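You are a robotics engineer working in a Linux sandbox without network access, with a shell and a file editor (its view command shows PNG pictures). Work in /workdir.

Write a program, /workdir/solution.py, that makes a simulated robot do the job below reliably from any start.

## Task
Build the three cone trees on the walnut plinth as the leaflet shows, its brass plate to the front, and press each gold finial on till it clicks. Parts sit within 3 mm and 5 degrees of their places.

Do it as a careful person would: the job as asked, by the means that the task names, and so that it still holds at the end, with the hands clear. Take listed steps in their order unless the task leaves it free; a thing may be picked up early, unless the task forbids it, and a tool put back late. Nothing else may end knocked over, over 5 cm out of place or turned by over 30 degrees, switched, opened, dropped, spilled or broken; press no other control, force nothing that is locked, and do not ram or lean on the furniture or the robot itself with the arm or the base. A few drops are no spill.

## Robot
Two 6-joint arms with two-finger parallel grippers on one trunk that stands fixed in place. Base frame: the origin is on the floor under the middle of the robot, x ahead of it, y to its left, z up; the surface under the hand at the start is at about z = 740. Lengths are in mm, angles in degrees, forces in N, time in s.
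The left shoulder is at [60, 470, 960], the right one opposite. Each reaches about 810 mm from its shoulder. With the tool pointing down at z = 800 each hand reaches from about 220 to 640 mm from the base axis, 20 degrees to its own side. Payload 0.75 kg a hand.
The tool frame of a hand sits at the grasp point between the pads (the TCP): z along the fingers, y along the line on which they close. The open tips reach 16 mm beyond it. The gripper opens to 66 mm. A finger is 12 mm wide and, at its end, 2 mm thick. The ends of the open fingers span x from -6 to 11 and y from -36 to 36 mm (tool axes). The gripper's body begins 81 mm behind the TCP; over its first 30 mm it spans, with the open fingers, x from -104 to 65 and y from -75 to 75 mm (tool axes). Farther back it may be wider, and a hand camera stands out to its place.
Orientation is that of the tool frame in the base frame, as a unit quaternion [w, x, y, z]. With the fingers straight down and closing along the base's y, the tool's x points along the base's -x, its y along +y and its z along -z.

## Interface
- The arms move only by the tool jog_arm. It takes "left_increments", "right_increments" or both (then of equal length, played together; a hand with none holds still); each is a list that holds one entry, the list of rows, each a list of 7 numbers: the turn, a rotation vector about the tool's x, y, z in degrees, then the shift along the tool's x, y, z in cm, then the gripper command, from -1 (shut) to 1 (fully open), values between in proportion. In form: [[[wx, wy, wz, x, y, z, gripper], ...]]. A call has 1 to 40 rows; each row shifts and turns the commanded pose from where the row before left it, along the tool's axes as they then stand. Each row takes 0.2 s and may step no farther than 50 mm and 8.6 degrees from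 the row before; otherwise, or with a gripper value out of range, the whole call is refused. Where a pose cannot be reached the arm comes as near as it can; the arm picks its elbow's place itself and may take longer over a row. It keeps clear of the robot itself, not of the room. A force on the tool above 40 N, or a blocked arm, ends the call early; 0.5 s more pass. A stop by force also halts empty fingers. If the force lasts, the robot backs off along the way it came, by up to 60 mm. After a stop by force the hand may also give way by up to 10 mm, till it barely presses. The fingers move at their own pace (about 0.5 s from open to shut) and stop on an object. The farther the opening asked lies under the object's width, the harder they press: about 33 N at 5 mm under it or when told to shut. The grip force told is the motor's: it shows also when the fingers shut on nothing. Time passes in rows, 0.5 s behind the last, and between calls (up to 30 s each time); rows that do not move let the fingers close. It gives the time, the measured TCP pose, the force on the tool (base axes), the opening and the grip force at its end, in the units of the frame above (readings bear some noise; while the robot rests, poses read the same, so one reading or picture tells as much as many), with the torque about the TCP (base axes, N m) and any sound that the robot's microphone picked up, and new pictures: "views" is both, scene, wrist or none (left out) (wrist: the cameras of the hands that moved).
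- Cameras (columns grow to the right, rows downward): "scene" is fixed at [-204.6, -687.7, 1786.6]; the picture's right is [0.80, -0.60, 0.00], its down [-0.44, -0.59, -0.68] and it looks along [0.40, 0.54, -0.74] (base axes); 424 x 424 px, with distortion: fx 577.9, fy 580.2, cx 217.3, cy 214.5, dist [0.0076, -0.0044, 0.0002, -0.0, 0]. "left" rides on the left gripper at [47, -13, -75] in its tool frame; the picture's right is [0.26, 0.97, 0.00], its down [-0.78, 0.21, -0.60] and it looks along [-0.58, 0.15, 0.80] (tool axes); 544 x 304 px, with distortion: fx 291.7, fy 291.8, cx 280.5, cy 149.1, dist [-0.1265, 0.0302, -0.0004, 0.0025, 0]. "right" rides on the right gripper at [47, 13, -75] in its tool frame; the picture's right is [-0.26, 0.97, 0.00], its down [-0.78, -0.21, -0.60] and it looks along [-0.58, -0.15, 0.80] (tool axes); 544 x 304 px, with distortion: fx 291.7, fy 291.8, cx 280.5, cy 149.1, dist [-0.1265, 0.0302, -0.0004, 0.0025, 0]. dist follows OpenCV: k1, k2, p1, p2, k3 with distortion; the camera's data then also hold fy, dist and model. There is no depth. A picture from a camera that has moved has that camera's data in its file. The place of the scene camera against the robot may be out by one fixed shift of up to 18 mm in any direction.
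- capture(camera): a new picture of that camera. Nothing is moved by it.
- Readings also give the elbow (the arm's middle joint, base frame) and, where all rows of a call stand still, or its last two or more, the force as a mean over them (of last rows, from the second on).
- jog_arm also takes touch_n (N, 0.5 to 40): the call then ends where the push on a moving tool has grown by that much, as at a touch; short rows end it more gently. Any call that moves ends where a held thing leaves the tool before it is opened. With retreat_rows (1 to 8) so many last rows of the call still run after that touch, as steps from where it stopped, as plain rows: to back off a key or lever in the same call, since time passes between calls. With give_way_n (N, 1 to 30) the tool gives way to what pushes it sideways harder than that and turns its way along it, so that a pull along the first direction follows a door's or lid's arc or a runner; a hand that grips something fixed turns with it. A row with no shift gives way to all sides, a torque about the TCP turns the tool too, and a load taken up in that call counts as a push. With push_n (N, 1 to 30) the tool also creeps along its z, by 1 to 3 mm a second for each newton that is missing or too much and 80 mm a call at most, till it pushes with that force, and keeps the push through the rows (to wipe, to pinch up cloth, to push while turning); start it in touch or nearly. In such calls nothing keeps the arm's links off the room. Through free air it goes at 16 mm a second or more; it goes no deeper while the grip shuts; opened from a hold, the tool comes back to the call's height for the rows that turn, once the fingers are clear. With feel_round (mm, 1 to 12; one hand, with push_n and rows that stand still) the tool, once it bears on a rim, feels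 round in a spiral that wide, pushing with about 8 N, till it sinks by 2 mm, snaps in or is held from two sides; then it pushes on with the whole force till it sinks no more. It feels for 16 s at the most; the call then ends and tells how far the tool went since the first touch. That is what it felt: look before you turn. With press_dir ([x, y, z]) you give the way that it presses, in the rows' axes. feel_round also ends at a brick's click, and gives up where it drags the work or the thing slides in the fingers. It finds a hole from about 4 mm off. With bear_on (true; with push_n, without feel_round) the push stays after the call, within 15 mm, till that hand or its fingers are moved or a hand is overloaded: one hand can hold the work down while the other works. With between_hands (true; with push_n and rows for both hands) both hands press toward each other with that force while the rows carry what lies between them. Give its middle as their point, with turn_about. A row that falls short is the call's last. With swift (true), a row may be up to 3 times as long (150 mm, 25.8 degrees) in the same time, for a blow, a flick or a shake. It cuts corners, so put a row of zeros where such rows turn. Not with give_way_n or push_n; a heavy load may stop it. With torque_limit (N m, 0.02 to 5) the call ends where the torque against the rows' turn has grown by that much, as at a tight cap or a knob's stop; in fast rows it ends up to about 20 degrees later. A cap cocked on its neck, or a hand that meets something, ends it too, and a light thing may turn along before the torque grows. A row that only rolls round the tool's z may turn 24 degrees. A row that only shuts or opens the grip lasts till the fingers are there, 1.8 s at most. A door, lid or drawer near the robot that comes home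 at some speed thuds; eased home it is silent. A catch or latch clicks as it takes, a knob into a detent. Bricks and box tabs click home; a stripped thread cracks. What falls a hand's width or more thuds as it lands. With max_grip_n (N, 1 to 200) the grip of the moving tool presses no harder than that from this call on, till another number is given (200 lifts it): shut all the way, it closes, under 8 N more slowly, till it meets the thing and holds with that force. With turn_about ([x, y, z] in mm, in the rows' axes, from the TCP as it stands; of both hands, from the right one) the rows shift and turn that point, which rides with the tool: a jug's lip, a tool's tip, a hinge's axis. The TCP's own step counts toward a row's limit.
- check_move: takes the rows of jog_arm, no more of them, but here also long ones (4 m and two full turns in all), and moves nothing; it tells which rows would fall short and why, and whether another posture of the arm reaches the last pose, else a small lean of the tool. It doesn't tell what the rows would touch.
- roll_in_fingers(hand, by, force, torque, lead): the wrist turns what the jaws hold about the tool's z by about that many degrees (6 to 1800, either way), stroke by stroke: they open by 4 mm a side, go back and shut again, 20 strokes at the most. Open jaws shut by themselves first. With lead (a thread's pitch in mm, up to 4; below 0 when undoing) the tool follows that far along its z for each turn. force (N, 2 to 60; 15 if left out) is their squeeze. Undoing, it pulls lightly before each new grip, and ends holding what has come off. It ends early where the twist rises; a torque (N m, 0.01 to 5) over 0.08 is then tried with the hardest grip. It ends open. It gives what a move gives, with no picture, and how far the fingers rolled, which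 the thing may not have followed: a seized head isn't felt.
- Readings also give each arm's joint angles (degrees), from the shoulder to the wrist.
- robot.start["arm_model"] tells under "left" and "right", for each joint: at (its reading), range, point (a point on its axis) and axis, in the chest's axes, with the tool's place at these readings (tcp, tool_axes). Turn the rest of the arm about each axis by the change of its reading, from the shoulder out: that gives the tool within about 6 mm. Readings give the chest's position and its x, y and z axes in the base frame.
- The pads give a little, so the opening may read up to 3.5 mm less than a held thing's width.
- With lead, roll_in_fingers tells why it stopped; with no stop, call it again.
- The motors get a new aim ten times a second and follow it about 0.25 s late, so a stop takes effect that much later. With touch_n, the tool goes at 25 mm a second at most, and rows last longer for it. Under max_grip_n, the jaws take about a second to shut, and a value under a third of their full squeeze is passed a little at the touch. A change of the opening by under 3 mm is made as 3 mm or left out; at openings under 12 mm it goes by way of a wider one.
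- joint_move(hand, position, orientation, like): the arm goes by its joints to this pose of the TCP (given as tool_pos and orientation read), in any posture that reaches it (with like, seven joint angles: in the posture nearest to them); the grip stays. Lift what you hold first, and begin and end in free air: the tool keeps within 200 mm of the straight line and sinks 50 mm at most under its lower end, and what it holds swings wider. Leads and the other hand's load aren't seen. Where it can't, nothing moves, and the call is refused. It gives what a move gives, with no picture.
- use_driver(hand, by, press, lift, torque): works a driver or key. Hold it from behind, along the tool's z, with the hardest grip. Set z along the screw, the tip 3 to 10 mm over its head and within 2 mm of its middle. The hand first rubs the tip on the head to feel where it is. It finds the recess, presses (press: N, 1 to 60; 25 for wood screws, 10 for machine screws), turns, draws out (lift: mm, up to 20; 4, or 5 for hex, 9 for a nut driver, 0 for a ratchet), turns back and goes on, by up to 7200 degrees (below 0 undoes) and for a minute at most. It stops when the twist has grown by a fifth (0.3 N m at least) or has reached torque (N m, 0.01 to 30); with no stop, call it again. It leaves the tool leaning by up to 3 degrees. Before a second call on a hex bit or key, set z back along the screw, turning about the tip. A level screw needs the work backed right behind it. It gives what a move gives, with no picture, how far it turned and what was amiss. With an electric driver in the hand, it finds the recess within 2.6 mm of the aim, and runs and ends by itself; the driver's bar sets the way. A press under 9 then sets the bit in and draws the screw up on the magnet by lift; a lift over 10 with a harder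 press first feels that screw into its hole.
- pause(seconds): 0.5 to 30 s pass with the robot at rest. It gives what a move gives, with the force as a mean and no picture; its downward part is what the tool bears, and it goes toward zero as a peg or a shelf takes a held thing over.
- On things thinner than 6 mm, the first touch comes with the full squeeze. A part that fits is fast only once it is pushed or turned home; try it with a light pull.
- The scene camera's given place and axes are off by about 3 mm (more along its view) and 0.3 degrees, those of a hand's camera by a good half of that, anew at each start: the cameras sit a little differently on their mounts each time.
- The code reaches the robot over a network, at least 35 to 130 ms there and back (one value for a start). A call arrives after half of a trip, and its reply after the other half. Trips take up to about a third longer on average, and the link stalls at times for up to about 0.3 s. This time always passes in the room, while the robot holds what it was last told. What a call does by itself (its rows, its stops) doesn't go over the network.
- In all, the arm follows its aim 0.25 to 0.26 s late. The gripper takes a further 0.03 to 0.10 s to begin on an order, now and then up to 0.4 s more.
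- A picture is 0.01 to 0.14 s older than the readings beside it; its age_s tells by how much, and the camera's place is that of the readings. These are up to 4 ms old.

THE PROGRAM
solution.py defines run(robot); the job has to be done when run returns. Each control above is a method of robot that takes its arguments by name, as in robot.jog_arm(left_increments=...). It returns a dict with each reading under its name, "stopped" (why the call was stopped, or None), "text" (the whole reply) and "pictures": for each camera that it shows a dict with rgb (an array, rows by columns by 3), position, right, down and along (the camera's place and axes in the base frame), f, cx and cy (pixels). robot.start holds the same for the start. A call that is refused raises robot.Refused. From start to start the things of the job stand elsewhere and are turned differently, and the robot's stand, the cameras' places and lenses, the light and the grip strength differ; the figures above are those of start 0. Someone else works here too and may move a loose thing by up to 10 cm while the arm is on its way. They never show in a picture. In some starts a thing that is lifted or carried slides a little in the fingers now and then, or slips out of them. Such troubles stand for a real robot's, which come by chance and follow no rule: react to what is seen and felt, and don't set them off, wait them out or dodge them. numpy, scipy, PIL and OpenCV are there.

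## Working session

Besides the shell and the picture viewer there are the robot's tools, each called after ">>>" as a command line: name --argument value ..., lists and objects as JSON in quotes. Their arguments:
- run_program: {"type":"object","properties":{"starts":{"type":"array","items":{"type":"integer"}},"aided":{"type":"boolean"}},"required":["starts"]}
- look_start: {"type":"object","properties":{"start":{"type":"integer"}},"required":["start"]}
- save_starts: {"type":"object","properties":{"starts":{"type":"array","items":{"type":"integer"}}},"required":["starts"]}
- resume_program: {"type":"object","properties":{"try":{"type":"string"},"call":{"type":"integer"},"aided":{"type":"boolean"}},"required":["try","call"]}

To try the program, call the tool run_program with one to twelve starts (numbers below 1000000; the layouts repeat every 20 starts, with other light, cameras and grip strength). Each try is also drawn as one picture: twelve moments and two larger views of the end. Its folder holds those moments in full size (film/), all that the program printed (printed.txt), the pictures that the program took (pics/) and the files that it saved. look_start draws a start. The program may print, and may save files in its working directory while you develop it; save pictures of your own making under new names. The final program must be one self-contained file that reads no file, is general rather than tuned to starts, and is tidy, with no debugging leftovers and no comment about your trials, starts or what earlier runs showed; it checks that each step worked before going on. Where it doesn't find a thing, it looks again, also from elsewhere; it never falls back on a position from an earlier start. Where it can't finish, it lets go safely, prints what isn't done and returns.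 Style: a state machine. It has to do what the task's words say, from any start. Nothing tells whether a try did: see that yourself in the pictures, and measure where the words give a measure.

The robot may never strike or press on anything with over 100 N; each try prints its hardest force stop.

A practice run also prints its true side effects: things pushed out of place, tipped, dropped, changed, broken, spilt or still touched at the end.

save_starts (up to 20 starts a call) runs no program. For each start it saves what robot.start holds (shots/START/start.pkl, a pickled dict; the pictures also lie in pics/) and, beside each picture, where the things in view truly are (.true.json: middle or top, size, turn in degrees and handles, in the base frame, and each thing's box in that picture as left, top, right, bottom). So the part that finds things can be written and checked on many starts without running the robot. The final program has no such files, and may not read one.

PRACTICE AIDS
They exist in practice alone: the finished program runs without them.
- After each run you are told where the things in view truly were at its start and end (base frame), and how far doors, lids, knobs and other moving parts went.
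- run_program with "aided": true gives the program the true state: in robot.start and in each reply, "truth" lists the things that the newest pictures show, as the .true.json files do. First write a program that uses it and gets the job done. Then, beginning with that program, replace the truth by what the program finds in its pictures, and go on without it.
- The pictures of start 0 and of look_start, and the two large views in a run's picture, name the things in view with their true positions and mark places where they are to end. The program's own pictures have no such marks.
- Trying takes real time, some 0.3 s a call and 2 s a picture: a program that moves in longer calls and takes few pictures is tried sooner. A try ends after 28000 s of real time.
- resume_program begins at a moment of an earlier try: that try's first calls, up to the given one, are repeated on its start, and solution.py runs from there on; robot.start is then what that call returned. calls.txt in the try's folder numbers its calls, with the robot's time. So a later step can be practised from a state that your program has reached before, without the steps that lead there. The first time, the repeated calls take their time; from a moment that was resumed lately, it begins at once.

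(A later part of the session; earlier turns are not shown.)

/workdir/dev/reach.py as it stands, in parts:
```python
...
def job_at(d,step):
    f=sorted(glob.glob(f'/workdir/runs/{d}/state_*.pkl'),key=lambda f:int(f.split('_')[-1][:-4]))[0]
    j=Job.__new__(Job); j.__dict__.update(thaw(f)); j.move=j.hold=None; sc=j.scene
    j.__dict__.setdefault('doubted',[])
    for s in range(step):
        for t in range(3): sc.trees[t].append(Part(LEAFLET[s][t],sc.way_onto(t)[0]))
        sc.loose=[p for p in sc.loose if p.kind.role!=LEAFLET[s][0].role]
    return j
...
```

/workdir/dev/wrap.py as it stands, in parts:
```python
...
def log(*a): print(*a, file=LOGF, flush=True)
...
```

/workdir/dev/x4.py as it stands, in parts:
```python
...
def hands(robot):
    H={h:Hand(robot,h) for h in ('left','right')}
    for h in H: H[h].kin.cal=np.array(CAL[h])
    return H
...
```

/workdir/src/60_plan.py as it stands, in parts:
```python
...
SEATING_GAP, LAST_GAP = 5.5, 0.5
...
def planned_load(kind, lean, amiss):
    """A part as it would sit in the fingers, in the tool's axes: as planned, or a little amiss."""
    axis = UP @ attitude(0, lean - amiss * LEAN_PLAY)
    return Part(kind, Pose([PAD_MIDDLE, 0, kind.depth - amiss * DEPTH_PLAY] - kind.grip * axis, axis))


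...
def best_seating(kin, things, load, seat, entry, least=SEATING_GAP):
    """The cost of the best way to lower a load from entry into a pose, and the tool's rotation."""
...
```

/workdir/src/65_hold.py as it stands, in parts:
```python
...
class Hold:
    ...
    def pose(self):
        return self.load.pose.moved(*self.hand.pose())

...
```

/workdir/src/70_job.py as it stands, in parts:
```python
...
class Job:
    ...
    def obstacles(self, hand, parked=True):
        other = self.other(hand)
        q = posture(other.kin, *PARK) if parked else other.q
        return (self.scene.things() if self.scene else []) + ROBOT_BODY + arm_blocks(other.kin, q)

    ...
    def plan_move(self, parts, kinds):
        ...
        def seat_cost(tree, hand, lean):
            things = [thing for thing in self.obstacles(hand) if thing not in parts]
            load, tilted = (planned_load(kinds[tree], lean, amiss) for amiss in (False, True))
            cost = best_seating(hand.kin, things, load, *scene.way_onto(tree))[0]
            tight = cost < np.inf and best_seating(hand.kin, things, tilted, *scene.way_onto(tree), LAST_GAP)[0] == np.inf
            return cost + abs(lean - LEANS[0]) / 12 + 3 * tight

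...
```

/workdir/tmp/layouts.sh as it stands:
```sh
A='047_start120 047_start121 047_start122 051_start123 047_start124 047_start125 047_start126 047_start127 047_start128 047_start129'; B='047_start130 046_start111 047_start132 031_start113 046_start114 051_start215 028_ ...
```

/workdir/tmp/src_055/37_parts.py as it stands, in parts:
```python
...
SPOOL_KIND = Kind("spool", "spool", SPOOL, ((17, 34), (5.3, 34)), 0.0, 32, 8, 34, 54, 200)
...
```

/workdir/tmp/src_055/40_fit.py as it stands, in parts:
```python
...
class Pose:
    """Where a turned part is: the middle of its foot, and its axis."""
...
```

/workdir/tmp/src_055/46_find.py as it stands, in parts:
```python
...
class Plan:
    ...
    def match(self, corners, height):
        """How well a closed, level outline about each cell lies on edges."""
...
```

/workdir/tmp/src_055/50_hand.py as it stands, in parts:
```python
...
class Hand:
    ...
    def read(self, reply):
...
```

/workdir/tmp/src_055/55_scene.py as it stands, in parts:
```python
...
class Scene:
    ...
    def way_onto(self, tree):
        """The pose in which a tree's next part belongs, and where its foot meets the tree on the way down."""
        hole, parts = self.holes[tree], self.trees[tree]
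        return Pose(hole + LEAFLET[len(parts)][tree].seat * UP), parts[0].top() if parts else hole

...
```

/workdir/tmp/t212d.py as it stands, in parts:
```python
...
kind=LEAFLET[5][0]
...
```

>>> run_program --starts '[640066,401,402,409]' --aided true

```text
start 640066: the program ran to its end; ended at 491 s after 387 calls; force stops 0; side effects: none; picture: runs/057_start640066/film.png
truly, at the start (base frame, mm): medium rod middle [540.0, -80.0, 832.0], turned -90.0 degrees; wooden spool middle [280.0, 90.0, 763.0], turned -90.0 degrees; medium disc middle [290.0, 235.0, 756.0], turned -90.0 degrees; striped tree cone middle [405.0, -265.0, 796.0], turned -90.0 degrees; daisy collar middle [473.0, 381.0, 756.0], turned 92.0 degrees; long rod middle [540.0, 60.0, 842.0], turned -90.0 degrees; wooden spool middle [523.0, -137.0, 763.0], turned -9.0 degrees; large disc middle [555.0, 226.0, 756.0], turned -166.0 degrees; paisley tree cone middle [525.0, -265.0, 806.0], turned -20.0 degrees; daisy collar middle [393.0, 419.0, 756.0], turned 45.0 degrees; short rod middle [540.0, -10.0, 822.0], turned -90.0 degrees; wooden spool middle [505.0, -56.0, 763.0], turned 89.0 degrees; small disc middle [443.0, 215.0, 756.0], turned -99.0 degrees; brocade tree cone middle [290.0, -265.0, 786.0], turned 50.0 degrees; daisy collar middle [305.0, 360.0, 756.0], turned -90.0 degrees; gold finial middle [495.0, -380.0, 761.0], turned -90.0 degrees
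truly, at the end (base frame, mm): medium rod middle [406.0, 93.0, 838.0], turned -79.0 degrees; medium disc middle [290.0, 235.0, 756.0], turned -90.0 degrees; striped tree cone middle [405.0, -265.0, 796.0], turned -90.0 degrees; daisy collar middle [473.0, 381.0, 756.0], turned 92.0 degrees; long rod middle [405.0, -10.0, 848.0], turned -101.0 degrees; wooden spool middle [405.0, 93.0, 791.0], turned -46.0 degrees; large disc middle [555.0, 226.0, 756.0], turned -167.0 degrees; paisley tree cone middle [525.0, -265.0, 806.0], turned -20.0 degrees; daisy collar middle [393.0, 419.0, 756.0], turned 45.0 degrees; short rod middle [406.0, -117.0, 828.0], turned -94.0 degrees; wooden spool middle [407.0, -117.0, 791.0], turned 154.0 degrees; small disc middle [443.0, 215.0, 756.0], turned -99.0 degrees; brocade tree cone middle [290.0, -265.0, 786.0], turned 50.0 degrees; daisy collar middle [305.0, 360.0, 756.0], turned -90.0 degrees; gold finial middle [495.0, -380.0, 761.0], turned -90.0 degrees; gold finial middle [397.0, -392.0, 757.0], turned 159.0 degrees
trouble: the short rod has turned in the fingers
not done: the right tree lacks small disc, brocade cone, collar, finial
not done: the middle tree lacks large disc, paisley cone, collar, finial
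not done: the left tree lacks medium disc, striped cone, collar, finial
built [2, 2, 2] calls 387 cpu 25 MB 250

start 401: the program ran to its end; ended at 396 s after 240 calls; force stops 0; side effects: none; picture: runs/057_start401/film.png
truly, at the start (base frame, mm): medium rod middle [540.0, -180.0, 832.0], turned -90.0 degrees; wooden spool middle [300.0, 63.0, 763.0], turned 36.0 degrees; medium disc middle [290.0, 135.0, 756.0], turned -90.0 degrees; striped tree cone middle [396.0, -339.0, 796.0], turned 51.0 degrees; daisy collar middle [522.0, 321.0, 756.0], turned -114.0 degrees; long rod middle [540.0, -40.0, 842.0], turned -90.0 degrees; wooden spool middle [497.0, -162.0, 763.0], turned 142.0 degrees; large disc middle [547.0, 199.0, 756.0], turned 17.0 degrees; paisley tree cone middle [525.0, -365.0, 806.0], turned -20.0 degrees; daisy collar middle [351.0, 335.0, 756.0], turned 63.0 degrees; short rod middle [540.0, -110.0, 822.0], turned -90.0 degrees; wooden spool middle [314.0, -187.0, 763.0], turned 26.0 degrees; small disc middle [410.0, 175.0, 756.0], turned 44.0 degrees; brocade tree cone middle [290.0, -365.0, 786.0], turned 50.0 degrees; daisy collar middle [540.0, 107.0, 756.0], turned -8.0 degrees; gold finial middle [483.0, -479.0, 757.0], turned 51.0 degrees
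truly, at the end (base frame, mm): medium rod middle [542.0, -180.0, 832.0], turned -90.0 degrees; wooden spool middle [449.0, 105.0, 763.0], turned 87.0 degrees; medium disc middle [290.0, 134.0, 756.0], turned -90.0 degrees; striped tree cone middle [398.0, -340.0, 796.0], turned 51.0 degrees; daisy collar middle [522.0, 321.0, 756.0], turned -114.0 degrees; long rod middle [541.0, -40.0, 842.0], turned -90.0 degrees; wooden spool middle [259.0, 11.0, 763.0], turned -172.0 degrees; large disc middle [547.0, 199.0, 756.0], turned 17.0 degrees; paisley tree cone middle [527.0, -365.0, 806.0], turned -20.0 degrees; daisy collar middle [351.0, 334.0, 756.0], turned 64.0 degrees; short rod middle [541.0, -110.0, 822.0], turned -90.0 degrees; wooden spool middle [293.0, -112.0, 763.0], turned 130.0 degrees; small disc middle [410.0, 174.0, 756.0], turned 44.0 degrees; brocade tree cone middle [514.0, -276.0, 786.0], turned 84.0 degrees; daisy collar middle [541.0, 107.0, 756.0], turned -7.0 degrees; gold finial middle [488.0, -481.0, 756.0], turned 51.0 degrees
trouble: no spot to put the collar down
not done: the right tree lacks short rod, spool, small disc, brocade cone, collar, finial
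not done: the middle tree lacks long rod, spool, large disc, paisley cone, collar, finial
not done: the left tree lacks medium rod, spool, medium disc, striped cone, collar, finial
built [0, 0, 0] calls 240 cpu 34 MB 250

start 402: the program ran to its end; ended at 415 s after 250 calls; force stops 0; side effects: none; picture: runs/057_start402/film.png
truly, at the start (base frame, mm): medium rod middle [540.0, -130.0, 832.0], turned -90.0 degrees; wooden spool middle [295.0, 52.0, 763.0], turned 178.0 degrees; medium disc middle [290.0, 185.0, 756.0], turned -90.0 degrees; striped tree cone middle [405.0, -315.0, 796.0], turned -90.0 degrees; daisy collar middle [511.0, 363.0, 756.0], turned -4.0 degrees; long rod middle [540.0, 10.0, 842.0], turned -90.0 degrees; wooden spool middle [302.0, -169.0, 763.0], turned -150.0 degrees; large disc middle [538.0, 167.0, 756.0], turned -123.0 degrees; paisley tree cone middle [525.0, -315.0, 806.0], turned -20.0 degrees; daisy collar middle [417.0, 343.0, 756.0], turned 151.0 degrees; short rod middle [540.0, -60.0, 822.0], turned -90.0 degrees; wooden spool middle [312.0, -35.0, 763.0], turned 20.0 degrees; small disc middle [571.0, 276.0, 756.0], turned -112.0 degrees; brocade tree cone middle [290.0, -315.0, 786.0], turned 50.0 degrees; daisy collar middle [330.0, 322.0, 756.0], turned 78.0 degrees; gold finial middle [476.0, -415.0, 757.0], turned 108.0 degrees
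truly, at the end (base frame, mm): medium rod middle [538.0, -130.0, 832.0], turned -90.0 degrees; wooden spool middle [514.0, -207.0, 763.0], turned 159.0 degrees; striped tree cone middle [404.0, -316.0, 796.0], turned -90.0 degrees; daisy collar middle [508.0, 363.0, 756.0], turned -3.0 degrees; long rod middle [538.0, 10.0, 842.0], turned -90.0 degrees; wooden spool middle [450.0, 157.0, 763.0], turned -133.0 degrees; large disc middle [535.0, 167.0, 756.0], turned -122.0 degrees; paisley tree cone middle [524.0, -315.0, 806.0], turned -20.0 degrees; daisy collar middle [414.0, 342.0, 756.0], turned 151.0 degrees; short rod middle [538.0, -60.0, 822.0], turned -90.0 degrees; wooden spool middle [263.0, -141.0, 763.0], turned -4.0 degrees; small disc middle [568.0, 276.0, 756.0], turned -112.0 degrees; brocade tree cone middle [307.0, -226.0, 786.0], turned 52.0 degrees; daisy collar middle [288.0, -24.0, 756.0], turned -31.0 degrees; gold finial middle [475.0, -415.0, 757.0], turned 108.0 degrees; gold finial middle [302.0, -429.0, 757.0], turned 11.0 degrees
trouble: the brocade cone was not seen where it had been
not done: the right tree lacks short rod, spool, small disc, brocade cone, collar, finial
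not done: the middle tree lacks long rod, spool, large disc, paisley cone, collar, finial
not done: the left tree lacks medium rod, spool, medium disc, striped cone, collar, finial
built [0, 0, 0] calls 250 cpu 34 MB 252

start 409: the program ran to its end; ended at 417 s after 262 calls; force stops 0; side effects: none; picture: runs/057_start409/film.png
truly, at the start (base frame, mm): medium rod middle [540.0, 20.0, 832.0], turned -90.0 degrees; wooden spool middle [317.0, 225.0, 763.0], turned 140.0 degrees; medium disc middle [290.0, 335.0, 756.0], turned -90.0 degrees; striped tree cone middle [385.0, -176.0, 796.0], turned -1.0 degrees; daisy collar middle [554.0, 523.0, 756.0], turned -172.0 degrees; long rod middle [540.0, 160.0, 842.0], turned -90.0 degrees; wooden spool middle [544.0, 247.0, 763.0], turned 28.0 degrees; large disc middle [512.0, 408.0, 756.0], turned 12.0 degrees; paisley tree cone middle [525.0, -165.0, 806.0], turned -20.0 degrees; daisy collar middle [374.0, 436.0, 756.0], turned -179.0 degrees; short rod middle [540.0, 90.0, 822.0], turned -90.0 degrees; wooden spool middle [301.0, -76.0, 763.0], turned 168.0 degrees; small disc middle [399.0, 349.0, 756.0], turned -157.0 degrees; brocade tree cone middle [290.0, -165.0, 786.0], turned 50.0 degrees; daisy collar middle [451.0, 527.0, 756.0], turned 172.0 degrees; gold finial middle [495.0, -280.0, 761.0], turned -90.0 degrees
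truly, at the end (base frame, mm): medium rod middle [539.0, 20.0, 832.0], turned -90.0 degrees; wooden spool middle [281.0, -55.0, 763.0], turned 76.0 degrees; medium disc middle [289.0, 334.0, 756.0], turned -90.0 degrees; striped tree cone middle [384.0, -176.0, 796.0], turned -1.0 degrees; daisy collar middle [552.0, 523.0, 756.0], turned -172.0 degrees; long rod middle [539.0, 160.0, 842.0], turned -90.0 degrees; wooden spool middle [522.0, 310.0, 763.0], turned 65.0 degrees; large disc middle [510.0, 408.0, 756.0], turned 12.0 degrees; paisley tree cone middle [524.0, -165.0, 806.0], turned -20.0 degrees; daisy collar middle [277.0, -132.0, 756.0], turned 41.0 degrees; short rod middle [539.0, 90.0, 822.0], turned -90.0 degrees; wooden spool middle [483.0, -101.0, 763.0], turned 105.0 degrees; small disc middle [397.0, 349.0, 756.0], turned -157.0 degrees; brocade tree cone middle [518.0, 240.0, 786.0], turned 23.0 degrees; daisy collar middle [449.0, 527.0, 756.0], turned 172.0 degrees; gold finial middle [494.0, -280.0, 761.0], turned -90.0 degrees
trouble: no room to put the finial in its place
trouble: no room to put the finial in its place
not done: the right tree lacks short rod, spool, small disc, brocade cone, collar, finial
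not done: the middle tree lacks long rod, spool, large disc, paisley cone, collar, finial
not done: the left tree lacks medium rod, spool, medium disc, striped cone, collar, finial
built [0, 0, 0] calls 262 cpu 35 MB 267
```

```bash
cd /workdir; grep -hE "SLANT|NO WAY|  grip|held|TROUBLE|!!" runs/057_start40[129]/log.txt | cut -c1-165; echo; grep -hE "==|  grip|held|TROUBLE|!!" runs/057_start640066/log.txt | cut -c1-190
```

```text
   == SLANT spool 9 right lean 18 [ 505.  -160.6  746.2] -> [265.5  13.  746. ]
   grip [ 1.7 -0.3  4.9] lean 17.9 open 31.9 y off -0.5
   held 59 [1.  0.2 2.8] lean 18.2 side 2.4 open 31.9 mid [ 505.3 -162.6  810.3] T[496.0, -164.0, 811.0] 11
   held 61 [1.1 0.2 2.6] lean 18.2 side 2.4 open 31.9 mid [266.   10.7 779.1] T[259.0, 10.0, 780.0] 0
   == SLANT spool 16 right lean 18 [306.   62.7 746.2] -> [268.5 -63.  746. ]
   grip [ 3.2 -0.6  5.5] lean 18.3 open 31.9 y off -1.1
   held 80 [ 0.8 -0.6  2.5] lean 15.6 side -2.2 open 31.9 mid [305.8  68.6 812.4] T[299.0, 68.0, 813.0] 19
   held 82 [ 0.7 -0.6  2.7] lean 15.6 side -2.3 open 31.9 mid [270.5 -63.2 780.1] T[263.0, -64.0, 781.0] 0
   == SLANT spool 24 right lean 18 [ 322.1 -187.1  746.3] -> [ 298.9 -110.7  746. ]
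   grip [ 1.5 -2.1  2.6] lean 17.9 open 31.9 y off -4.2
   held 100 [-2.2 -0.1 -3.3] lean 18.5 side 3.1 open 31.9 mid [ 324.4 -186.3  814.3] T[317.0, -186.0, 814.0] 25
   held 102 [-2.9 -0.8 -2.4] lean 18.5 side -0.7 open 31.9 mid [ 297.6 -111.4  778.4] T[289.0, -112.0, 779.0] 1
   NO WAY disc 9
   NO WAY disc 16
   == SLANT cone 9 right lean 18 [ 300.  -365.4  745.8] -> [ 522.3 -275.1  746. ]
   grip [3.  1.1 4.9] lean 17.7 open 32.7 y off 2.2
   held 119 [ 3.4 -0.6  5.4] lean 17.7 side -3.2 open 31.2 mid [ 301.1 -369.8  831. ] T[291.0, -370.0, 830.0] 6
   held 121 [ 2.7 -0.7  6.1] lean 17.5 side -3.2 open 31.2 mid [ 523.7 -275.8  805.5] T[514.0, -278.0, 805.0] 0
   NO WAY cone 24
   TROUBLE 128 no spot to put the collar down
   == SLANT finial 9 right lean 18 [ 325.7 -480.9  746. ] -> [291.9  60.5 746. ]
   grip [ 2.8 -1.   8.9] lean 18.2 open 22.0 y off -2.0
   held 189 [ 2.4 -0.5  8.2] lean 18.8 side -8.2 open 22.0 mid [ 327.5 -481.   803.7] T[406.0, -464.0, 757.0] 90
   held 191 [ 2.2 -0.5  8.3] lean 18.9 side -8.1 open 22.0 mid [291.   59.7 775.3] T[406.0, -464.0, 757.0] 90
   == SLANT finial 16 right lean 18 [291.9  60.5 746. ] -> [ 462.6 -405.3  746. ]
   grip [ 3.9  0.  10.3] lean 18.4 open 22.0 y off 0.0
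   held 209 [4.3 0.6 9.7] lean 19.3 side 15.6 open 22.0 mid [290.4  59.9 801.4] T[406.0, -464.0, 757.0] 90
   held 211 [4.2 0.6 9.8] lean 19.5 side 15.6 open 22.0 mid [ 463.  -403.4  777.7] T[482.0, -478.0, 757.0] 90
   == SLANT spool 16 left lean 18 [267.8 -63.8 746.1] -> [455.  106.4 746. ]
   grip [ 3.4 -0.4  4. ] lean 17.5 open 31.5 y off -0.8
   held 229 [0.8 0.5 1.1] lean 18.8 side -0.3 open 31.5 mid [269.9 -65.7 811.4] T[262.0, -65.0, 811.0] 15
   held 231 [0.7 0.5 1.3] lean 18.7 side -0.3 open 31.5 mid [454.8 106.4 779.7] T[448.0, 105.0, 780.0] 0
   == SLANT spool 9 right lean 18 [298.1  54.3 746.3] -> [ 519.8 -204.   746. ]
   grip [2.5 0.7 4.9] lean 18.0 open 31.6 y off 1.4
   held 59 [ 0.9 -0.3  2.7] lean 18.1 side -0.4 open 31.6 mid [299.3  54.6 809.2] T[295.0, 52.0, 809.0] 9
   held 61 [ 0.9 -0.2  2.7] lean 18.0 side -0.6 open 31.6 mid [ 520.9 -202.6  781.3] T[517.0, -205.0, 781.0] 0
   == SLANT spool 16 left lean 35 [ 305.1 -167.1  746.1] -> [ 317.8 -111.8  746. ]
   grip [0.4 1.5 3.5] lean 35.3 open 31.6 y off 3.1
   held 79 [-2.3 -0.3 -0.2] lean 35.0 side -1.4 open 31.6 mid [ 305.1 -166.4  810.4] T[303.0, -168.0, 810.0] 18
   held 81 [-2.4 -0.3 -0.1] lean 35.0 side -1.4 open 31.6 mid [ 318.1 -111.5  780.3] T[316.0, -113.0, 780.0] 0
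   == SLANT spool 24 left lean 18 [315.3 -32.8 746.1] -> [ 267.4 -137.7  746. ]
   grip [0.7 1.2 2.2] lean 17.8 open 32.5 y off 2.4
   held 99 [-1.  -0.7 -4. ] lean 17.0 side -2.2 open 32.5 mid [316.  -32.2 814.9] T[313.0, -34.0, 814.0] 27
   held 101 [-1.  -0.7 -4. ] lean 16.9 side -2.1 open 32.5 mid [ 269.9 -136.   780.5] T[268.0, -138.0, 780.0] 1
   NO WAY disc 9
   NO WAY disc 16
   == SLANT cone 9 right lean 18 [ 293.1 -312.9  745.7] -> [258.8   8.9 746. ]
   TROUBLE 112 the brocade cone was not seen where it had been
   NO WAY cone 24
   == SLANT collar 9 left lean 18 [333.8 324.8 746. ] -> [292.7 -19.1 746. ]
   grip [ 4.4  1.3 10.8] lean 17.9 open 49.3 y off 2.6
   held 174 [5.  1.6 9.4] lean 18.4 side 8.2 open 49.3 mid [335.2 322.8 797.1] T[331.0, 322.0, 797.0] 1
   held 176 [5.2 1.5 9.7] lean 17.3 side 8.2 open 49.0 mid [289.6 -19.  774.4] T[288.0, -22.0, 774.0] 1
   == SLANT finial 9 right lean 18 [ 408.  -427.7  746.2] -> [291.9  73.4 746. ]
   grip [3.3 0.5 8.7] lean 18.4 open 21.7 y off 1.1
   held 194 [4.2 0.3 7.5] lean 19.1 side 9.5 open 21.7 mid [ 407.4 -427.9  804.8] T[475.0, -414.0, 757.0] 90
   held 196 [4.  0.3 7.9] lean 19.1 side 9.3 open 21.7 mid [294.9  74.5 777.9] T[475.0, -414.0, 757.0] 90
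   == SLANT finial 16 right lean 18 [291.9  73.4 746. ] -> [300.3 119.2 746. ]
   grip [ 3.8  0.4 10.3] lean 18.4 open 22.0 y off 0.9
   held 217 [ 4.6 -0.9  8.9] lean 18.2 side -15.3 open 22.0 mid [292.4  74.5 802.5] T[475.0, -415.0, 757.0] 90
   held 219 [ 4.5 -0.9  9.1] lean 19.2 side -15.7 open 22.0 mid [300.4 118.7 778.5] T[475.0, -415.0, 757.0] 90
   == SLANT spool 16 left lean 18 [ 319.7 -111.4  746.2] -> [452.9 158.  746. ]
   grip [2.9 0.2 4.7] lean 18.2 open 31.6 y off 0.4
   held 240 [ 0.9 -0.1  1.6] lean 17.2 side -0.0 open 31.6 mid [ 317.8 -117.7  812.2] T[315.0, -120.0, 812.0] 16
   held 242 [ 0.9 -0.1  1.5] lean 17.2 side -0.1 open 31.6 mid [450.5 156.5 778.6] T[447.0, 155.0, 778.0] 0
   == SLANT spool 9 left lean 18 [302.2 -74.6 746. ] -> [291.5   8.4 746. ]
   grip [ 3.2 -0.9  4.8] lean 18.2 open 32.6 y off -1.8
   held 59 [1.  0.5 3.8] lean 19.7 side -0.4 open 32.6 mid [303.4 -74.9 805.8] T[301.0, -76.0, 806.0] 8
   held 61 [0.9 0.5 3.9] lean 19.7 side -0.3 open 32.6 mid [292.4   8.3 780.7] T[290.0, 7.0, 781.0] 1
   == SLANT spool 16 left lean 18 [317.4 226.2 746.2] -> [283.3 -53.  746. ]
   grip [2.1 1.3 3.3] lean 18.0 open 31.8 y off 2.6
   held 79 [ 1. -0. -1.] lean 19.0 side -2.6 open 31.8 mid [315.6 227.2 810.8] T[315.0, 225.0, 811.0] 18
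   held 81 [ 1.  -0.  -1.1] lean 19.0 side -2.2 open 31.8 mid [282.9 -51.7 782. ] T[281.0, -53.0, 782.0] 0
   == SLANT spool 24 left lean 18 [544.  249.  746.2] -> [524.3 312.2 746. ]
   grip [ 1.2 -1.2  1.5] lean 17.6 open 32.6 y off -2.4
   held 98 [ 0.1  1.4 -3.9] lean 15.2 side 2.7 open 32.6 mid [543.2 248.1 810.4] T[543.0, 247.0, 811.0] 27
   held 100 [ 0.2  1.4 -4.1] lean 15.1 side 2.7 open 32.6 mid [522.6 312.7 779.1] T[522.0, 311.0, 779.0] 1
   NO WAY disc 9
   NO WAY disc 16
   == SLANT cone 9 left lean 35 [ 291.7 -163.8  745.8] -> [519.6 242.9 746. ]
   grip [ 1.6 -0.3  5.4] lean 35.1 open 32.9 y off -0.5
   held 118 [ 1.7 -0.6  7.4] lean 34.2 side -4.3 open 31.4 mid [ 289.8 -164.1  824.4] T[288.0, -166.0, 824.0] 5
   held 120 [ 1.9 -0.6  7.3] lean 34.4 side -4.3 open 31.4 mid [518.1 241.7 804.8] T[518.0, 240.0, 805.0] 0
   NO WAY cone 24
   == SLANT collar 9 left lean 18 [373.3 436.8 745.9] -> [ 278.5 -128.3  746. ]
   grip [ 4.8  1.5 10.8] lean 18.3 open 48.5 y off 3.1
   held 139 [6.1 2.2 9.9] lean 18.5 side 8.4 open 48.5 mid [371.6 435.9 796.3] T[373.0, 434.0, 796.0] 1
   held 141 [ 5.8  2.1 10.6] lean 18.3 side 8.4 open 48.5 mid [ 275.2 -129.5  771.3] T[274.0, -131.0, 772.0] 0
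   == SLANT finial 9 right lean 18 [ 316.9 -278.5  746.1] -> [294.7  79.7 746. ]
   grip [ 2.7 -0.3  8.3] lean 18.7 open 21.8 y off -0.6
   held 160 [2.9 0.1 8. ] lean 19.3 side -9.0 open 21.8 mid [ 316.  -278.   803.9] T[314.0, -279.0, 803.0] 1
   held 162 [2.7 0.  8.4] lean 19.5 side -8.3 open 21.8 mid [293.8  79.7 777. ] T[294.0, 78.0, 776.0] 1
   == SLANT finial 16 right lean 18 [ 406.9 -278.1  746.4] -> [492.  -26.6 746. ]
   grip [ 3.7 -0.1  9.1] lean 18.2 open 22.6 y off -0.1
   held 181 [4.1 1.3 8.8] lean 18.4 side 15.8 open 22.6 mid [ 401.8 -276.4  803.1] T[401.0, -278.0, 802.0] 1
   TROUBLE 181 no room to put the finial in its place
   held 183 [4.1 1.3 8.8] lean 18.4 side 15.8 open 22.6 mid [ 401.7 -276.4  803.1] T[401.0, -278.0, 802.0] 1
   TROUBLE 183 no room to put the finial in its place
   held 210 [4.  1.3 9.1] lean 19.0 side 15.3 open 22.6 mid [ 224.4 -438.2 1053.5] T[222.0, -439.0, 1053.0] 39
   held 212 [4.  1.2 9.1] lean 18.8 side 15.6 open 22.6 mid [ 330.7 -292.  1048.6] T[328.0, -293.0, 1048.0] 47
   held 214 [4.  1.3 9. ] lean 18.5 side 15.5 open 22.6 mid [ 487.3 -171.9 1033.7] T[485.0, -174.0, 1033.0] 37
   held 216 [4.  1.3 9. ] lean 18.7 side 15.1 open 22.6 mid [ 247.4 -127.4 1034.6] T[494.0, -280.0, 761.0] 0
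   held 218 [3.4 1.2 9.8] lean 18.4 side 15.2 open 22.6 mid [ 277.6 -178.5 1047.4] T[494.0, -280.0, 761.0] 0
   held 220 [ 3.3  1.2 10. ] lean 18.8 side 15.2 open 22.6 mid [ 307.1 -244.2 1058.9] T[494.0, -280.0, 761.0] 0
   held 222 [4.  1.3 9. ] lean 19.0 side 15.5 open 22.6 mid [ 284.6 -173.2 1047.9] T[284.0, -175.0, 1047.0] 38
   held 224 [3.9 1.2 9.1] lean 19.3 side 15.4 open 22.6 mid [ 344.9 -118.3 1046.4] T[494.0, -280.0, 761.0] 0
   held 226 [3.8 1.3 9.2] lean 19.1 side 15.2 open 22.6 mid [ 481.1 -183.8 1029.3] T[481.0, -185.0, 1028.0] 29
   held 228 [4.  1.2 8.9] lean 18.9 side 15.3 open 22.6 mid [ 430.5 -496.3 1074. ] T[494.0, -280.0, 761.0] 0
   held 230 [3.9 1.2 9. ] lean 18.9 side 15.8 open 22.6 mid [ 297.6 -529.9  998.9] T[296.0, -531.0, 999.0] 42
   held 232 [4.  1.3 8.9] lean 19.1 side 15.3 open 22.6 mid [ 278.  -479.  1062.5] T[275.0, -480.0, 1062.0] 24
   held 234 [3.7 1.3 9.4] lean 18.9 side 15.2 open 22.6 mid [493.1 -27.2 778.1] T[492.0, -30.0, 777.0] 1
   == SLANT spool 16 right lean 18 [290.1   8.5 745.9] -> [484.5 -98.5 746. ]
   grip [2.9 0.4 3.7] lean 18.1 open 31.8 y off 0.8
   held 252 [ 0.  -0.1  0.2] lean 18.0 side -2.5 open 31.8 mid [288.1  12.5 809.2] T[288.0, 11.0, 809.0] 19
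   held 254 [ 0.  -0.1  0.2] lean 18.0 side -2.5 open 31.8 mid [484.4 -99.  783.6] T[483.0, -101.0, 784.0] 1

   == left long rod [546.7  66.8 746. ] tilt 0 -> 1 None lean 35 q [ 41.9  46.5  72.7 -16.8  30.   34.3]
   grip [3.3 0.  6.4] lean 35.3 open 8.3 y off 0.5
   held 67 [3.4 0.5 6.3] lean 34.5 side 0.6 open 8.6 mid [546.9  68.3 886.8] T[540.0, -10.0, 822.0] 0
   held 69 [3.4 0.5 6.3] lean 34.4 side 0.6 open 8.6 mid [411.9  -3.2 888.7] T[404.0, -9.0, 889.0] 1
   held 79 [3.4 0.4 6.3] lean 35.1 side 0.1 open 8.6 mid [413.8  -8.  873.7] T[406.0, -14.0, 874.0] 1
   held 87 [3.4 0.6 6.3] lean 34.4 side 0.9 open 8.6 mid [414.1  -3.2 875.6] T[406.0, -9.0, 876.0] 2
   == left short rod [548.3  -3.6 746.1] tilt 1 -> 0 None lean 35 q [43.5 57.  54.9  2.5 33.6  3.5]
   grip [3.3 0.  7.1] lean 35.3 open 8.6 y off -0.0
   held 119 [4.7 0.5 5.3] lean 33.4 side 0.2 open 8.6 mid [546.9  -1.  867.3] T[539.0, -8.0, 866.0] 2
   held 126 [5.1 0.5 6. ] lean 33.8 side 0.2 open 8.6 mid [ 343.7   20.7 1045.4] T[336.0, 15.0, 1045.0] 1
   held 128 [4.9 0.5 5.9] lean 33.6 side 0.1 open 8.6 mid [ 415.3 -111.5  870.9] T[407.0, -117.0, 870.0] 0
   held 136 [5.4 0.6 5.9] lean 32.9 side 0.9 open 8.6 mid [ 413.5 -108.5  848.2] T[404.0, -114.0, 848.0] 2
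   held 144 [5.3 0.6 6. ] lean 33.5 side 0.2 open 8.6 mid [ 416.3 -110.3  854.7] T[408.0, -116.0, 856.0] 1
   TROUBLE 151 the short rod has turned in the fingers
   held 156 [4.2 0.6 5.3] lean 31.6 side -0.2 open 8.6 mid [ 412.3 -110.5  869.4] T[404.0, -116.0, 869.0] 1
   held 163 [3.9 0.6 4.6] lean 32.4 side 0.0 open 8.6 mid [ 345.1   23.2 1044.9] T[338.0, 18.0, 1044.0] 2
   held 165 [3.9 0.6 4.6] lean 32.4 side -0.0 open 8.6 mid [ 294.9 -153.7  840.8] T[285.0, -158.0, 840.0] 9
   held 167 [3.9 0.6 4.7] lean 32.2 side -0.1 open 8.6 mid [ 333.7 -116.4  843.9] T[325.0, -121.0, 843.0] 8
   held 169 [4.4 0.5 4.8] lean 32.6 side -0.1 open 8.6 mid [ 414.5 -112.1  866.6] T[406.0, -118.0, 865.0] 1
   == right medium rod [548.  -73.4 746.1] tilt 0 -> 2 None lean 35 q [ 46.1  50.6  68.6 -38.6  40.7  68.4]
   grip [2.6 0.  6.8] lean 35.0 open 8.6 y off 0.4
   held 202 [1.3 0.3 6.6] lean 34.1 side -0.0 open 8.6 mid [547.2 -73.  877.7] T[540.0, -80.0, 878.0] 0
   held 204 [1.3 0.3 6.6] lean 34.3 side 0.0 open 8.6 mid [410.6  98.9 878.4] T[405.0, 93.0, 878.0] 1
   == right spool [ 531.3 -130.3  746.1] tilt 0 -> 2 None lean 35 q [ 28.9  42.9  86.7  43.2  30.8 -69.2]
   grip [1.7 0.  6.2] lean 34.9 open 31.7 y off 0.3
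   held 232 [1.4 0.2 6.8] lean 34.7 side -0.3 open 31.7 mid [ 530.9 -127.1  810.1] T[523.0, -136.0, 810.0] 0
   held 234 [1.5 0.2 6.8] lean 34.9 side -0.1 open 31.7 mid [413.4 101.  961. ] T[406.0, 94.0, 961.0] 0
   == right spool [512.7 -49.4 746.2] tilt 0 -> 0 None lean 25 q [ 49.   54.8  58.7 -26.   54.   65.3]
   grip [2.9 0.  9.1] lean 25.1 open 32.5 y off 0.3
   held 285 [3.1 0.2 9.9] lean 25.1 side 0.4 open 32.5 mid [513.1 -49.6 808.9] T[504.0, -56.0, 809.0] 0
   held 287 [3.2 0.3 9.8] lean 25.0 side 0.2 open 32.5 mid [ 413.9 -111.   939. ] T[406.0, -118.0, 939.0] 0
   == right spool [286.4  94.6 746.2] tilt 0 -> 1 None lean 45 q [ 58.9  47.6  82.6  64.3  33.8 -92. ]
   grip [0.4 0.  8.1] lean 44.9 open 31.7 y off -0.5
   held 333 [-0.3  0.1  9.1] lean 44.6 side 0.1 open 31.7 mid [284.5  98.3 809.7] T[280.0, 91.0, 809.0] 1
   held 335 [-0.3  0.2  9.2] lean 44.6 side 0.4 open 31.7 mid [412.   -5.4 977.7] T[403.0, -10.0, 978.0] 1
   held 352 [-0.2  0.2  9.1] lean 44.6 side 0.5 open 31.7 mid [412.   -6.5 954. ] T[403.0, -12.0, 954.0] 1
   == right spool [285.4  96.  746.4] tilt 0 -> 1 None lean 45 q [ 59.1  47.7  82.4  64.1  33.7 -91.7]
```

```bash
cd /workdir; cat > tmp/t.py <<'E'
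import glob,re,collections
S=collections.defaultdict(list)
for f in sorted(glob.glob('/workdir/runs/04[67]*/log.txt')+glob.glob('/workdir/runs/05[457]*/log.txt')+glob.glob('/workdir/runs/03[1789]*/log.txt')):
    L=open(f).read().split('   == ')[1:]
    for b in L:
        m=re.match(r'(\w+) spool .*-> (\d) None lean (\d+)',b)
        if m and '  grip' in b:
            S[int(m[2])==1,int(m[3])].append((len(re.findall(r'\n +sink \d+ False',b)),'TROUBLE' in b or bool(re.search('book.*False',b))))
for k in sorted(S): print(k,len(S[k]),'mean failed sinks %.2f'%(sum(a for a,b in S[k])/len(S[k])),'troubles',sum(b for a,b in S[k]))
E
python3 tmp/t.py; source tmp/layouts.sh; (python3 dev/dryrun.py $A > tmp/r1.txt 2>&1 &); python3 dev/dryrun.py $B > tmp/r2.txt 2>&1; sleep 15; cat tmp/r1.txt tmp/r2.txt
```

```text
(False, 25) 48 mean failed sinks 0.08 troubles 0
(False, 35) 61 mean failed sinks 0.30 troubles 0
(False, 45) 3 mean failed sinks 1.00 troubles 0
(True, 35) 42 mean failed sinks 0.57 troubles 1
(True, 45) 18 mean failed sinks 0.50 troubles 0
120 34s lrod0@35 rrod1@35 rrod2@35 lspo0@35 rspo2@35 lspo1@45 ldis1@35 ldis0@35 ldis2@25 rcon1@25 rcon0@10 rcon2@35 lcol1@18 lcol2@10 lcol0@25 rfin0@10 rfin2@55 rfin1@35
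121 38s lrod1@35 rrod2@35 rrod0@35 rspo2@35 lspo1@45 rspo0@25 rdis2@35 ldis1@45 ldis-@10 rdis0@25 rcon1@25 rcon2@25 rcon0@10 lcol2@18 lcol1@35 lcol-@10 rcol0@25 rfin0@10 rfin2@55 rfin1@70
122 39s lrod1@35 rrod2@35 rrod0@35 lspo2@35 rspo0@35 lspo1@45 ldis1@35 ldis2@25 ldis-@10 rdis0@25 rcon1@25 rcon0@10 rcon2@35 lcol1@25 lcol2@10 lcol-@10 rcol0@25 rfin0@10 rfin2@45 rfin1@55
123 27s lrod1@35 rrod2@45 rrod0@45 lspo2@35 lspo1@45 lspo0@45 ldis1@35 ldis2@25 ldis0@45 rcon1@35 rcon0@18 rcon2@45 lcol1@25 lcol2@10 lcol0@45 rfin1@25 rfin2@45 rfin0@10
124 34s lrod1@35 lrod0@35 lrod2@35 rspo0@35 lspo2@35 rspo1@45 ldis1@35 ldis0@25 ldis2@25 rcon1@35 rcon0@18 rcon2@55 lcol1@18 lcol2@10 lcol0@25 rfin1@25 rfin0@10 rfin2@55
125 39s rrod2@35 lrod0@35 lrod1@35 lspo0@35 lspo2@35 lspo1@45 ldis0@18 ldis1@35 ldis2@25 rcon1@35 rcon0@18 rcon2@45 lcol1@18 lcol2@10 lcol0@25 rfin1@18 rfin2@45 rfin0@10
126 36s lrod1@35 lrod0@35 rrod2@35 rspo0@35 rspo2@35 rspo-@18 lspo1@45 ldis1@35 ldis2@25 ldis0@35 rcon1@35 rcon0@18 rcon2@45 lcol1@18 lcol2@10 lcol0@45 rfin2@45 rfin1@18 rfin0@10
127 35s lrod0@35 lrod1@35 lrod2@35 lspo2@35 lspo1@45 lspo0@35 ldis0@18 ldis1@35 ldis2@25 lcon0@35 rcon1@35 lcon2@35 lcol1@18 lcol0@18 lcol2@10 rfin0@10 rfin2@55 rfin1@35
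128 38s lrod1@35 lrod0@35 rrod2@35 rspo2@35 rspo0@35 lspo-@10 lspo1@45 ldis1@35 ldis0@35 ldis2@25 rcon1@25 rcon0@10 rcon2@35 lcol1@18 lcol2@10 lcol0@35 rfin2@45 rfin0@10 rfin1@35
129 37s lrod0@35 lrod1@35 lrod2@35 lspo0@35 lspo2@35 lspo1@45 ldis0@18 ldis1@35 ldis2@25 lcon0@35 rcon1@45 lcon2@45 lcol0@18 lcol2@10 lcol1@10 rfin0@18 rfin1@35 rfin-@10 lfin2@35
130 30s lrod1@35 lrod0@35 lrod2@35 rspo0@35 rspo1@45 lspo2@35 ldis1@35 ldis0@25 ldis2@25 rcon1@35 rcon0@18 rcon2@55 lcol0@25 lcol1@10 lcol2@10 rfin1@25 rfin0@10 rfin2@45
111 38s lrod0@35 lrod1@35 lrod2@35 lspo2@35 rspo0@25 lspo-@10 rspo1@45 ldis0@18 ldis1@35 ldis2@25 lcon0@35 rcon1@35 lcon2@35 lcol0@25 lcol1@18 lcol2@18 rfin0@10 rfin2@55 rfin1@35
132 39s lrod0@35 rrod1@35 rrod2@35 rspo2@35 rspo0@25 rspo-@10 lspo1@45 ldis1@35 ldis0@35 ldis2@25 rcon1@25 rcon0@10 rcon2@35 lcol1@18 lcol2@10 lcol0@25 rfin0@10 rfin1@35 rfin2@55
113 35s rrod2@35 lrod0@35 lrod1@35 lspo2@35 rspo0@25 lspo1@45 ldis0@18 ldis1@35 ldis2@25 rcon1@25 rcon0@10 rcon2@45 lcol0@25 lcol1@10 lcol2@10 rfin2@45 rfin0@10 rfin1@35
114 38s lrod1@35 lrod0@35 rrod2@35 rspo2@35 rspo0@35 rspo1@45 ldis1@35 ldis0@35 ldis2@25 rcon1@25 rcon0@10 rcon2@35 lcol1@18 lcol2@10 lcol0@25 rfin1@18 rfin0@10 rfin2@35
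215 36s lrod1@35 lrod0@35 lrod2@35 rspo0@35 lspo2@35 rspo1@45 ldis1@35 ldis0@25 ldis2@25 rcon1@35 rcon0@18 rcon2@45 lcol0@25 lcol2@10 lcol1@10 rfin1@25 rfin0@10 rfin2@45
116 38s rrod2@35 lrod0@35 lrod1@35 rspo0@35 lspo2@35 lspo1@45 ldis0@18 ldis1@35 ldis2@25 rcon1@35 rcon0@18 rcon2@45 lcol0@18 lcol1@10 lcol2@10 rfin0@10 rfin1@18 rfin2@55
117 37s lrod1@35 lrod0@35 rrod2@35 lspo0@35 rspo2@35 lspo1@45 ldis1@35 ldis0@35 ldis2@25 rcon1@25 rcon0@10 rcon2@35 lcol1@18 lcol2@10 lcol0@25 rfin0@10 rfin1@45 rfin2@45
118 43s lrod1@35 rrod2@35 rrod0@35 lspo2@35 lspo1@45 rspo0@35 rdis2@35 ldis1@45 ldis-@10 rdis0@18 rcon1@25 rcon2@18 rcon0@10 lcol2@18 lcol1@35 lcol-@10 rcol0@25 rfin2@18 rfin0@10 rfin1@10
119 42s lrod1@35 rrod2@35 rrod0@35 lspo2@35 rspo0@35 lspo1@45 ldis1@35 ldis2@25 ldis-@10 rdis0@18 rcon1@25 rcon0@10 rcon2@35 lcol2@18 lcol1@35 lcol-@10 rcol0@25 rfin0@10 rfin2@45 rfin1@45
```

```bash
cd /workdir && cat > tmp/t.py <<'E'
import sys; sys.argv=sys.argv[:1]
exec(open('/workdir/dev/reach.py').read())
for d,hi,tree,leans in (('047_start124',1,0,(21,22.5,24,25,26,28,30,35)),('047_start129',0,0,(22.5,25,30,35)),('051_start123',0,1,(32.5,35,40,42.5,45)),('051_start123',0,0,(35,40,42.5,45,47.5))):
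  j=job_at(d,1); sc=j.scene
  sc.loose=[p for p in sc.loose if p.kind.role!='spool']
  h=j.hands[hi]
  print(d,tree,'lean  ', ' '.join('dz%+d'%d for d in (-4,-3,-2,-1,0,3)), '|', ' '.join('dx%+d'%d for d in (-4,-2,2,4)))
  for lean in leans:
    out=[]
    for off in [(0,0,d) for d in (-4,-3,-2,-1,0,3)]+[(d,0,0) for d in (-4,-2,2,4)]:
        l=planned_load(SPOOL_KIND,lean,False); l.pose=Pose(l.pose.foot+off,l.pose.axis)
        out.append('%5.1f'%best_seating(h.kin,j.obstacles(h),l,*sc.way_onto(tree),LAST_GAP)[0])
    print('%5.1f'%lean,' '.join(out))
E
python3 tmp/t.py
```

```text
047_start124 0 lean   dz-4 dz-3 dz-2 dz-1 dz+0 dz+3 | dx-4 dx-2 dx+2 dx+4
 21.0   inf   inf   inf   inf   5.6   4.4   2.3   4.0   inf   inf
 22.5   inf   inf   inf   3.5   3.5   2.3   1.3   1.9   5.1   inf
 24.0   inf   inf   2.0   2.0   1.6   0.8   1.5   1.1   2.7   4.6
 25.0   inf   2.4   1.7   1.1   0.9   0.4   1.3   1.0   1.7   3.2
 26.0   3.3   2.5   1.7   1.1   0.7   0.2   1.1   0.9   1.0   2.1
 28.0   2.6   1.9   1.4   0.9   0.7   0.3   0.5   0.6   0.5   0.6
 30.0   1.5   1.2   0.9   0.6   0.6   0.5   0.6   0.6   0.5   0.5
 35.0   1.2   1.2   1.2   1.2   1.2   1.2   1.3   1.2   1.2   1.1
047_start129 0 lean   dz-4 dz-3 dz-2 dz-1 dz+0 dz+3 | dx-4 dx-2 dx+2 dx+4
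 22.5   inf   inf   inf   3.5   3.5   2.3   1.3   1.9   5.1   inf
 25.0   inf   2.3   1.6   1.0   0.8   0.4   1.3   1.0   1.6   3.1
 30.0   1.3   1.0   0.6   0.5   0.4   0.4   0.4   0.4   0.4   0.4
 35.0   0.7   0.7   0.7   0.7   0.7   0.7   0.8   0.8   0.7   0.7
051_start123 1 lean   dz-4 dz-3 dz-2 dz-1 dz+0 dz+3 | dx-4 dx-2 dx+2 dx+4
 32.5   inf   inf   inf   inf   4.7   1.9   inf   5.3   3.7   2.9
 35.0   inf   inf   4.2   3.8   3.0   1.4   5.4   3.9   2.5   2.2
 40.0   5.2   4.1   3.4   2.6   2.2   1.1   2.3   2.3   1.7   1.4
 42.5   2.7   2.1   1.9   1.6   1.4   1.4   2.0   1.5   1.4   1.4
 45.0   2.2   2.0   1.7   1.7   1.6   1.6   1.9   1.7   1.6   1.7
051_start123 0 lean   dz-4 dz-3 dz-2 dz-1 dz+0 dz+3 | dx-4 dx-2 dx+2 dx+4
 35.0   inf   inf   inf   inf   inf   inf   inf   inf   inf   inf
 40.0   inf   inf   inf   inf   inf   6.4   5.8   6.2   inf   inf
 42.5   5.3   5.2   5.2   5.1   5.0   4.9   4.7   4.8   5.3   5.6
 45.0   4.5   4.4   4.4   2.2   2.1   2.0   1.8   2.0   2.4   4.6
 47.5   1.7   1.7   1.6   1.6   1.5   1.4   1.4   1.4   1.7   1.8
```

```bash
cd /workdir && sed -i 's/load, tilted = (planned_load(kinds\[tree\], lean, amiss) for amiss in (False, True))/load, amiss = planned_load(kinds[tree], lean, False), planned_load(kinds[tree], lean, True)/; s/things, tilted, \*scene/things, amiss, *scene/' src/70_job.py && grep -n "amiss" src/*.py && python3 dev/dryrun.py 047_start126 && ./build.sh final && cp solution.py tmp/solution_058.py && cp -r src tmp/src_058
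```

```text
src/60_plan.py:45:def planned_load(kind, lean, amiss):
src/60_plan.py:46:    """A part as it would sit in the fingers, in the tool's axes: as planned, or a little amiss."""
src/60_plan.py:47:    axis = UP @ attitude(0, lean - amiss * LEAN_PLAY)
src/60_plan.py:48:    return Part(kind, Pose([PAD_MIDDLE, 0, kind.depth - amiss * DEPTH_PLAY] - kind.grip * axis, axis))
src/70_job.py:226:            load, amiss = planned_load(kinds[tree], lean, False), planned_load(kinds[tree], lean, True)
src/70_job.py:228:            tight = cost < np.inf and best_seating(hand.kin, things, amiss, *scene.way_onto(tree), LAST_GAP)[0] == np.inf
126 35s lrod1@35 lrod0@35 rrod2@35 rspo0@35 rspo2@35 rspo-@18 lspo1@45 ldis1@35 ldis2@25 ldis0@35 rcon1@35 rcon0@18 rcon2@45 lcol1@18 lcol2@10 lcol0@45 rfin2@45 rfin1@18 rfin0@10
```

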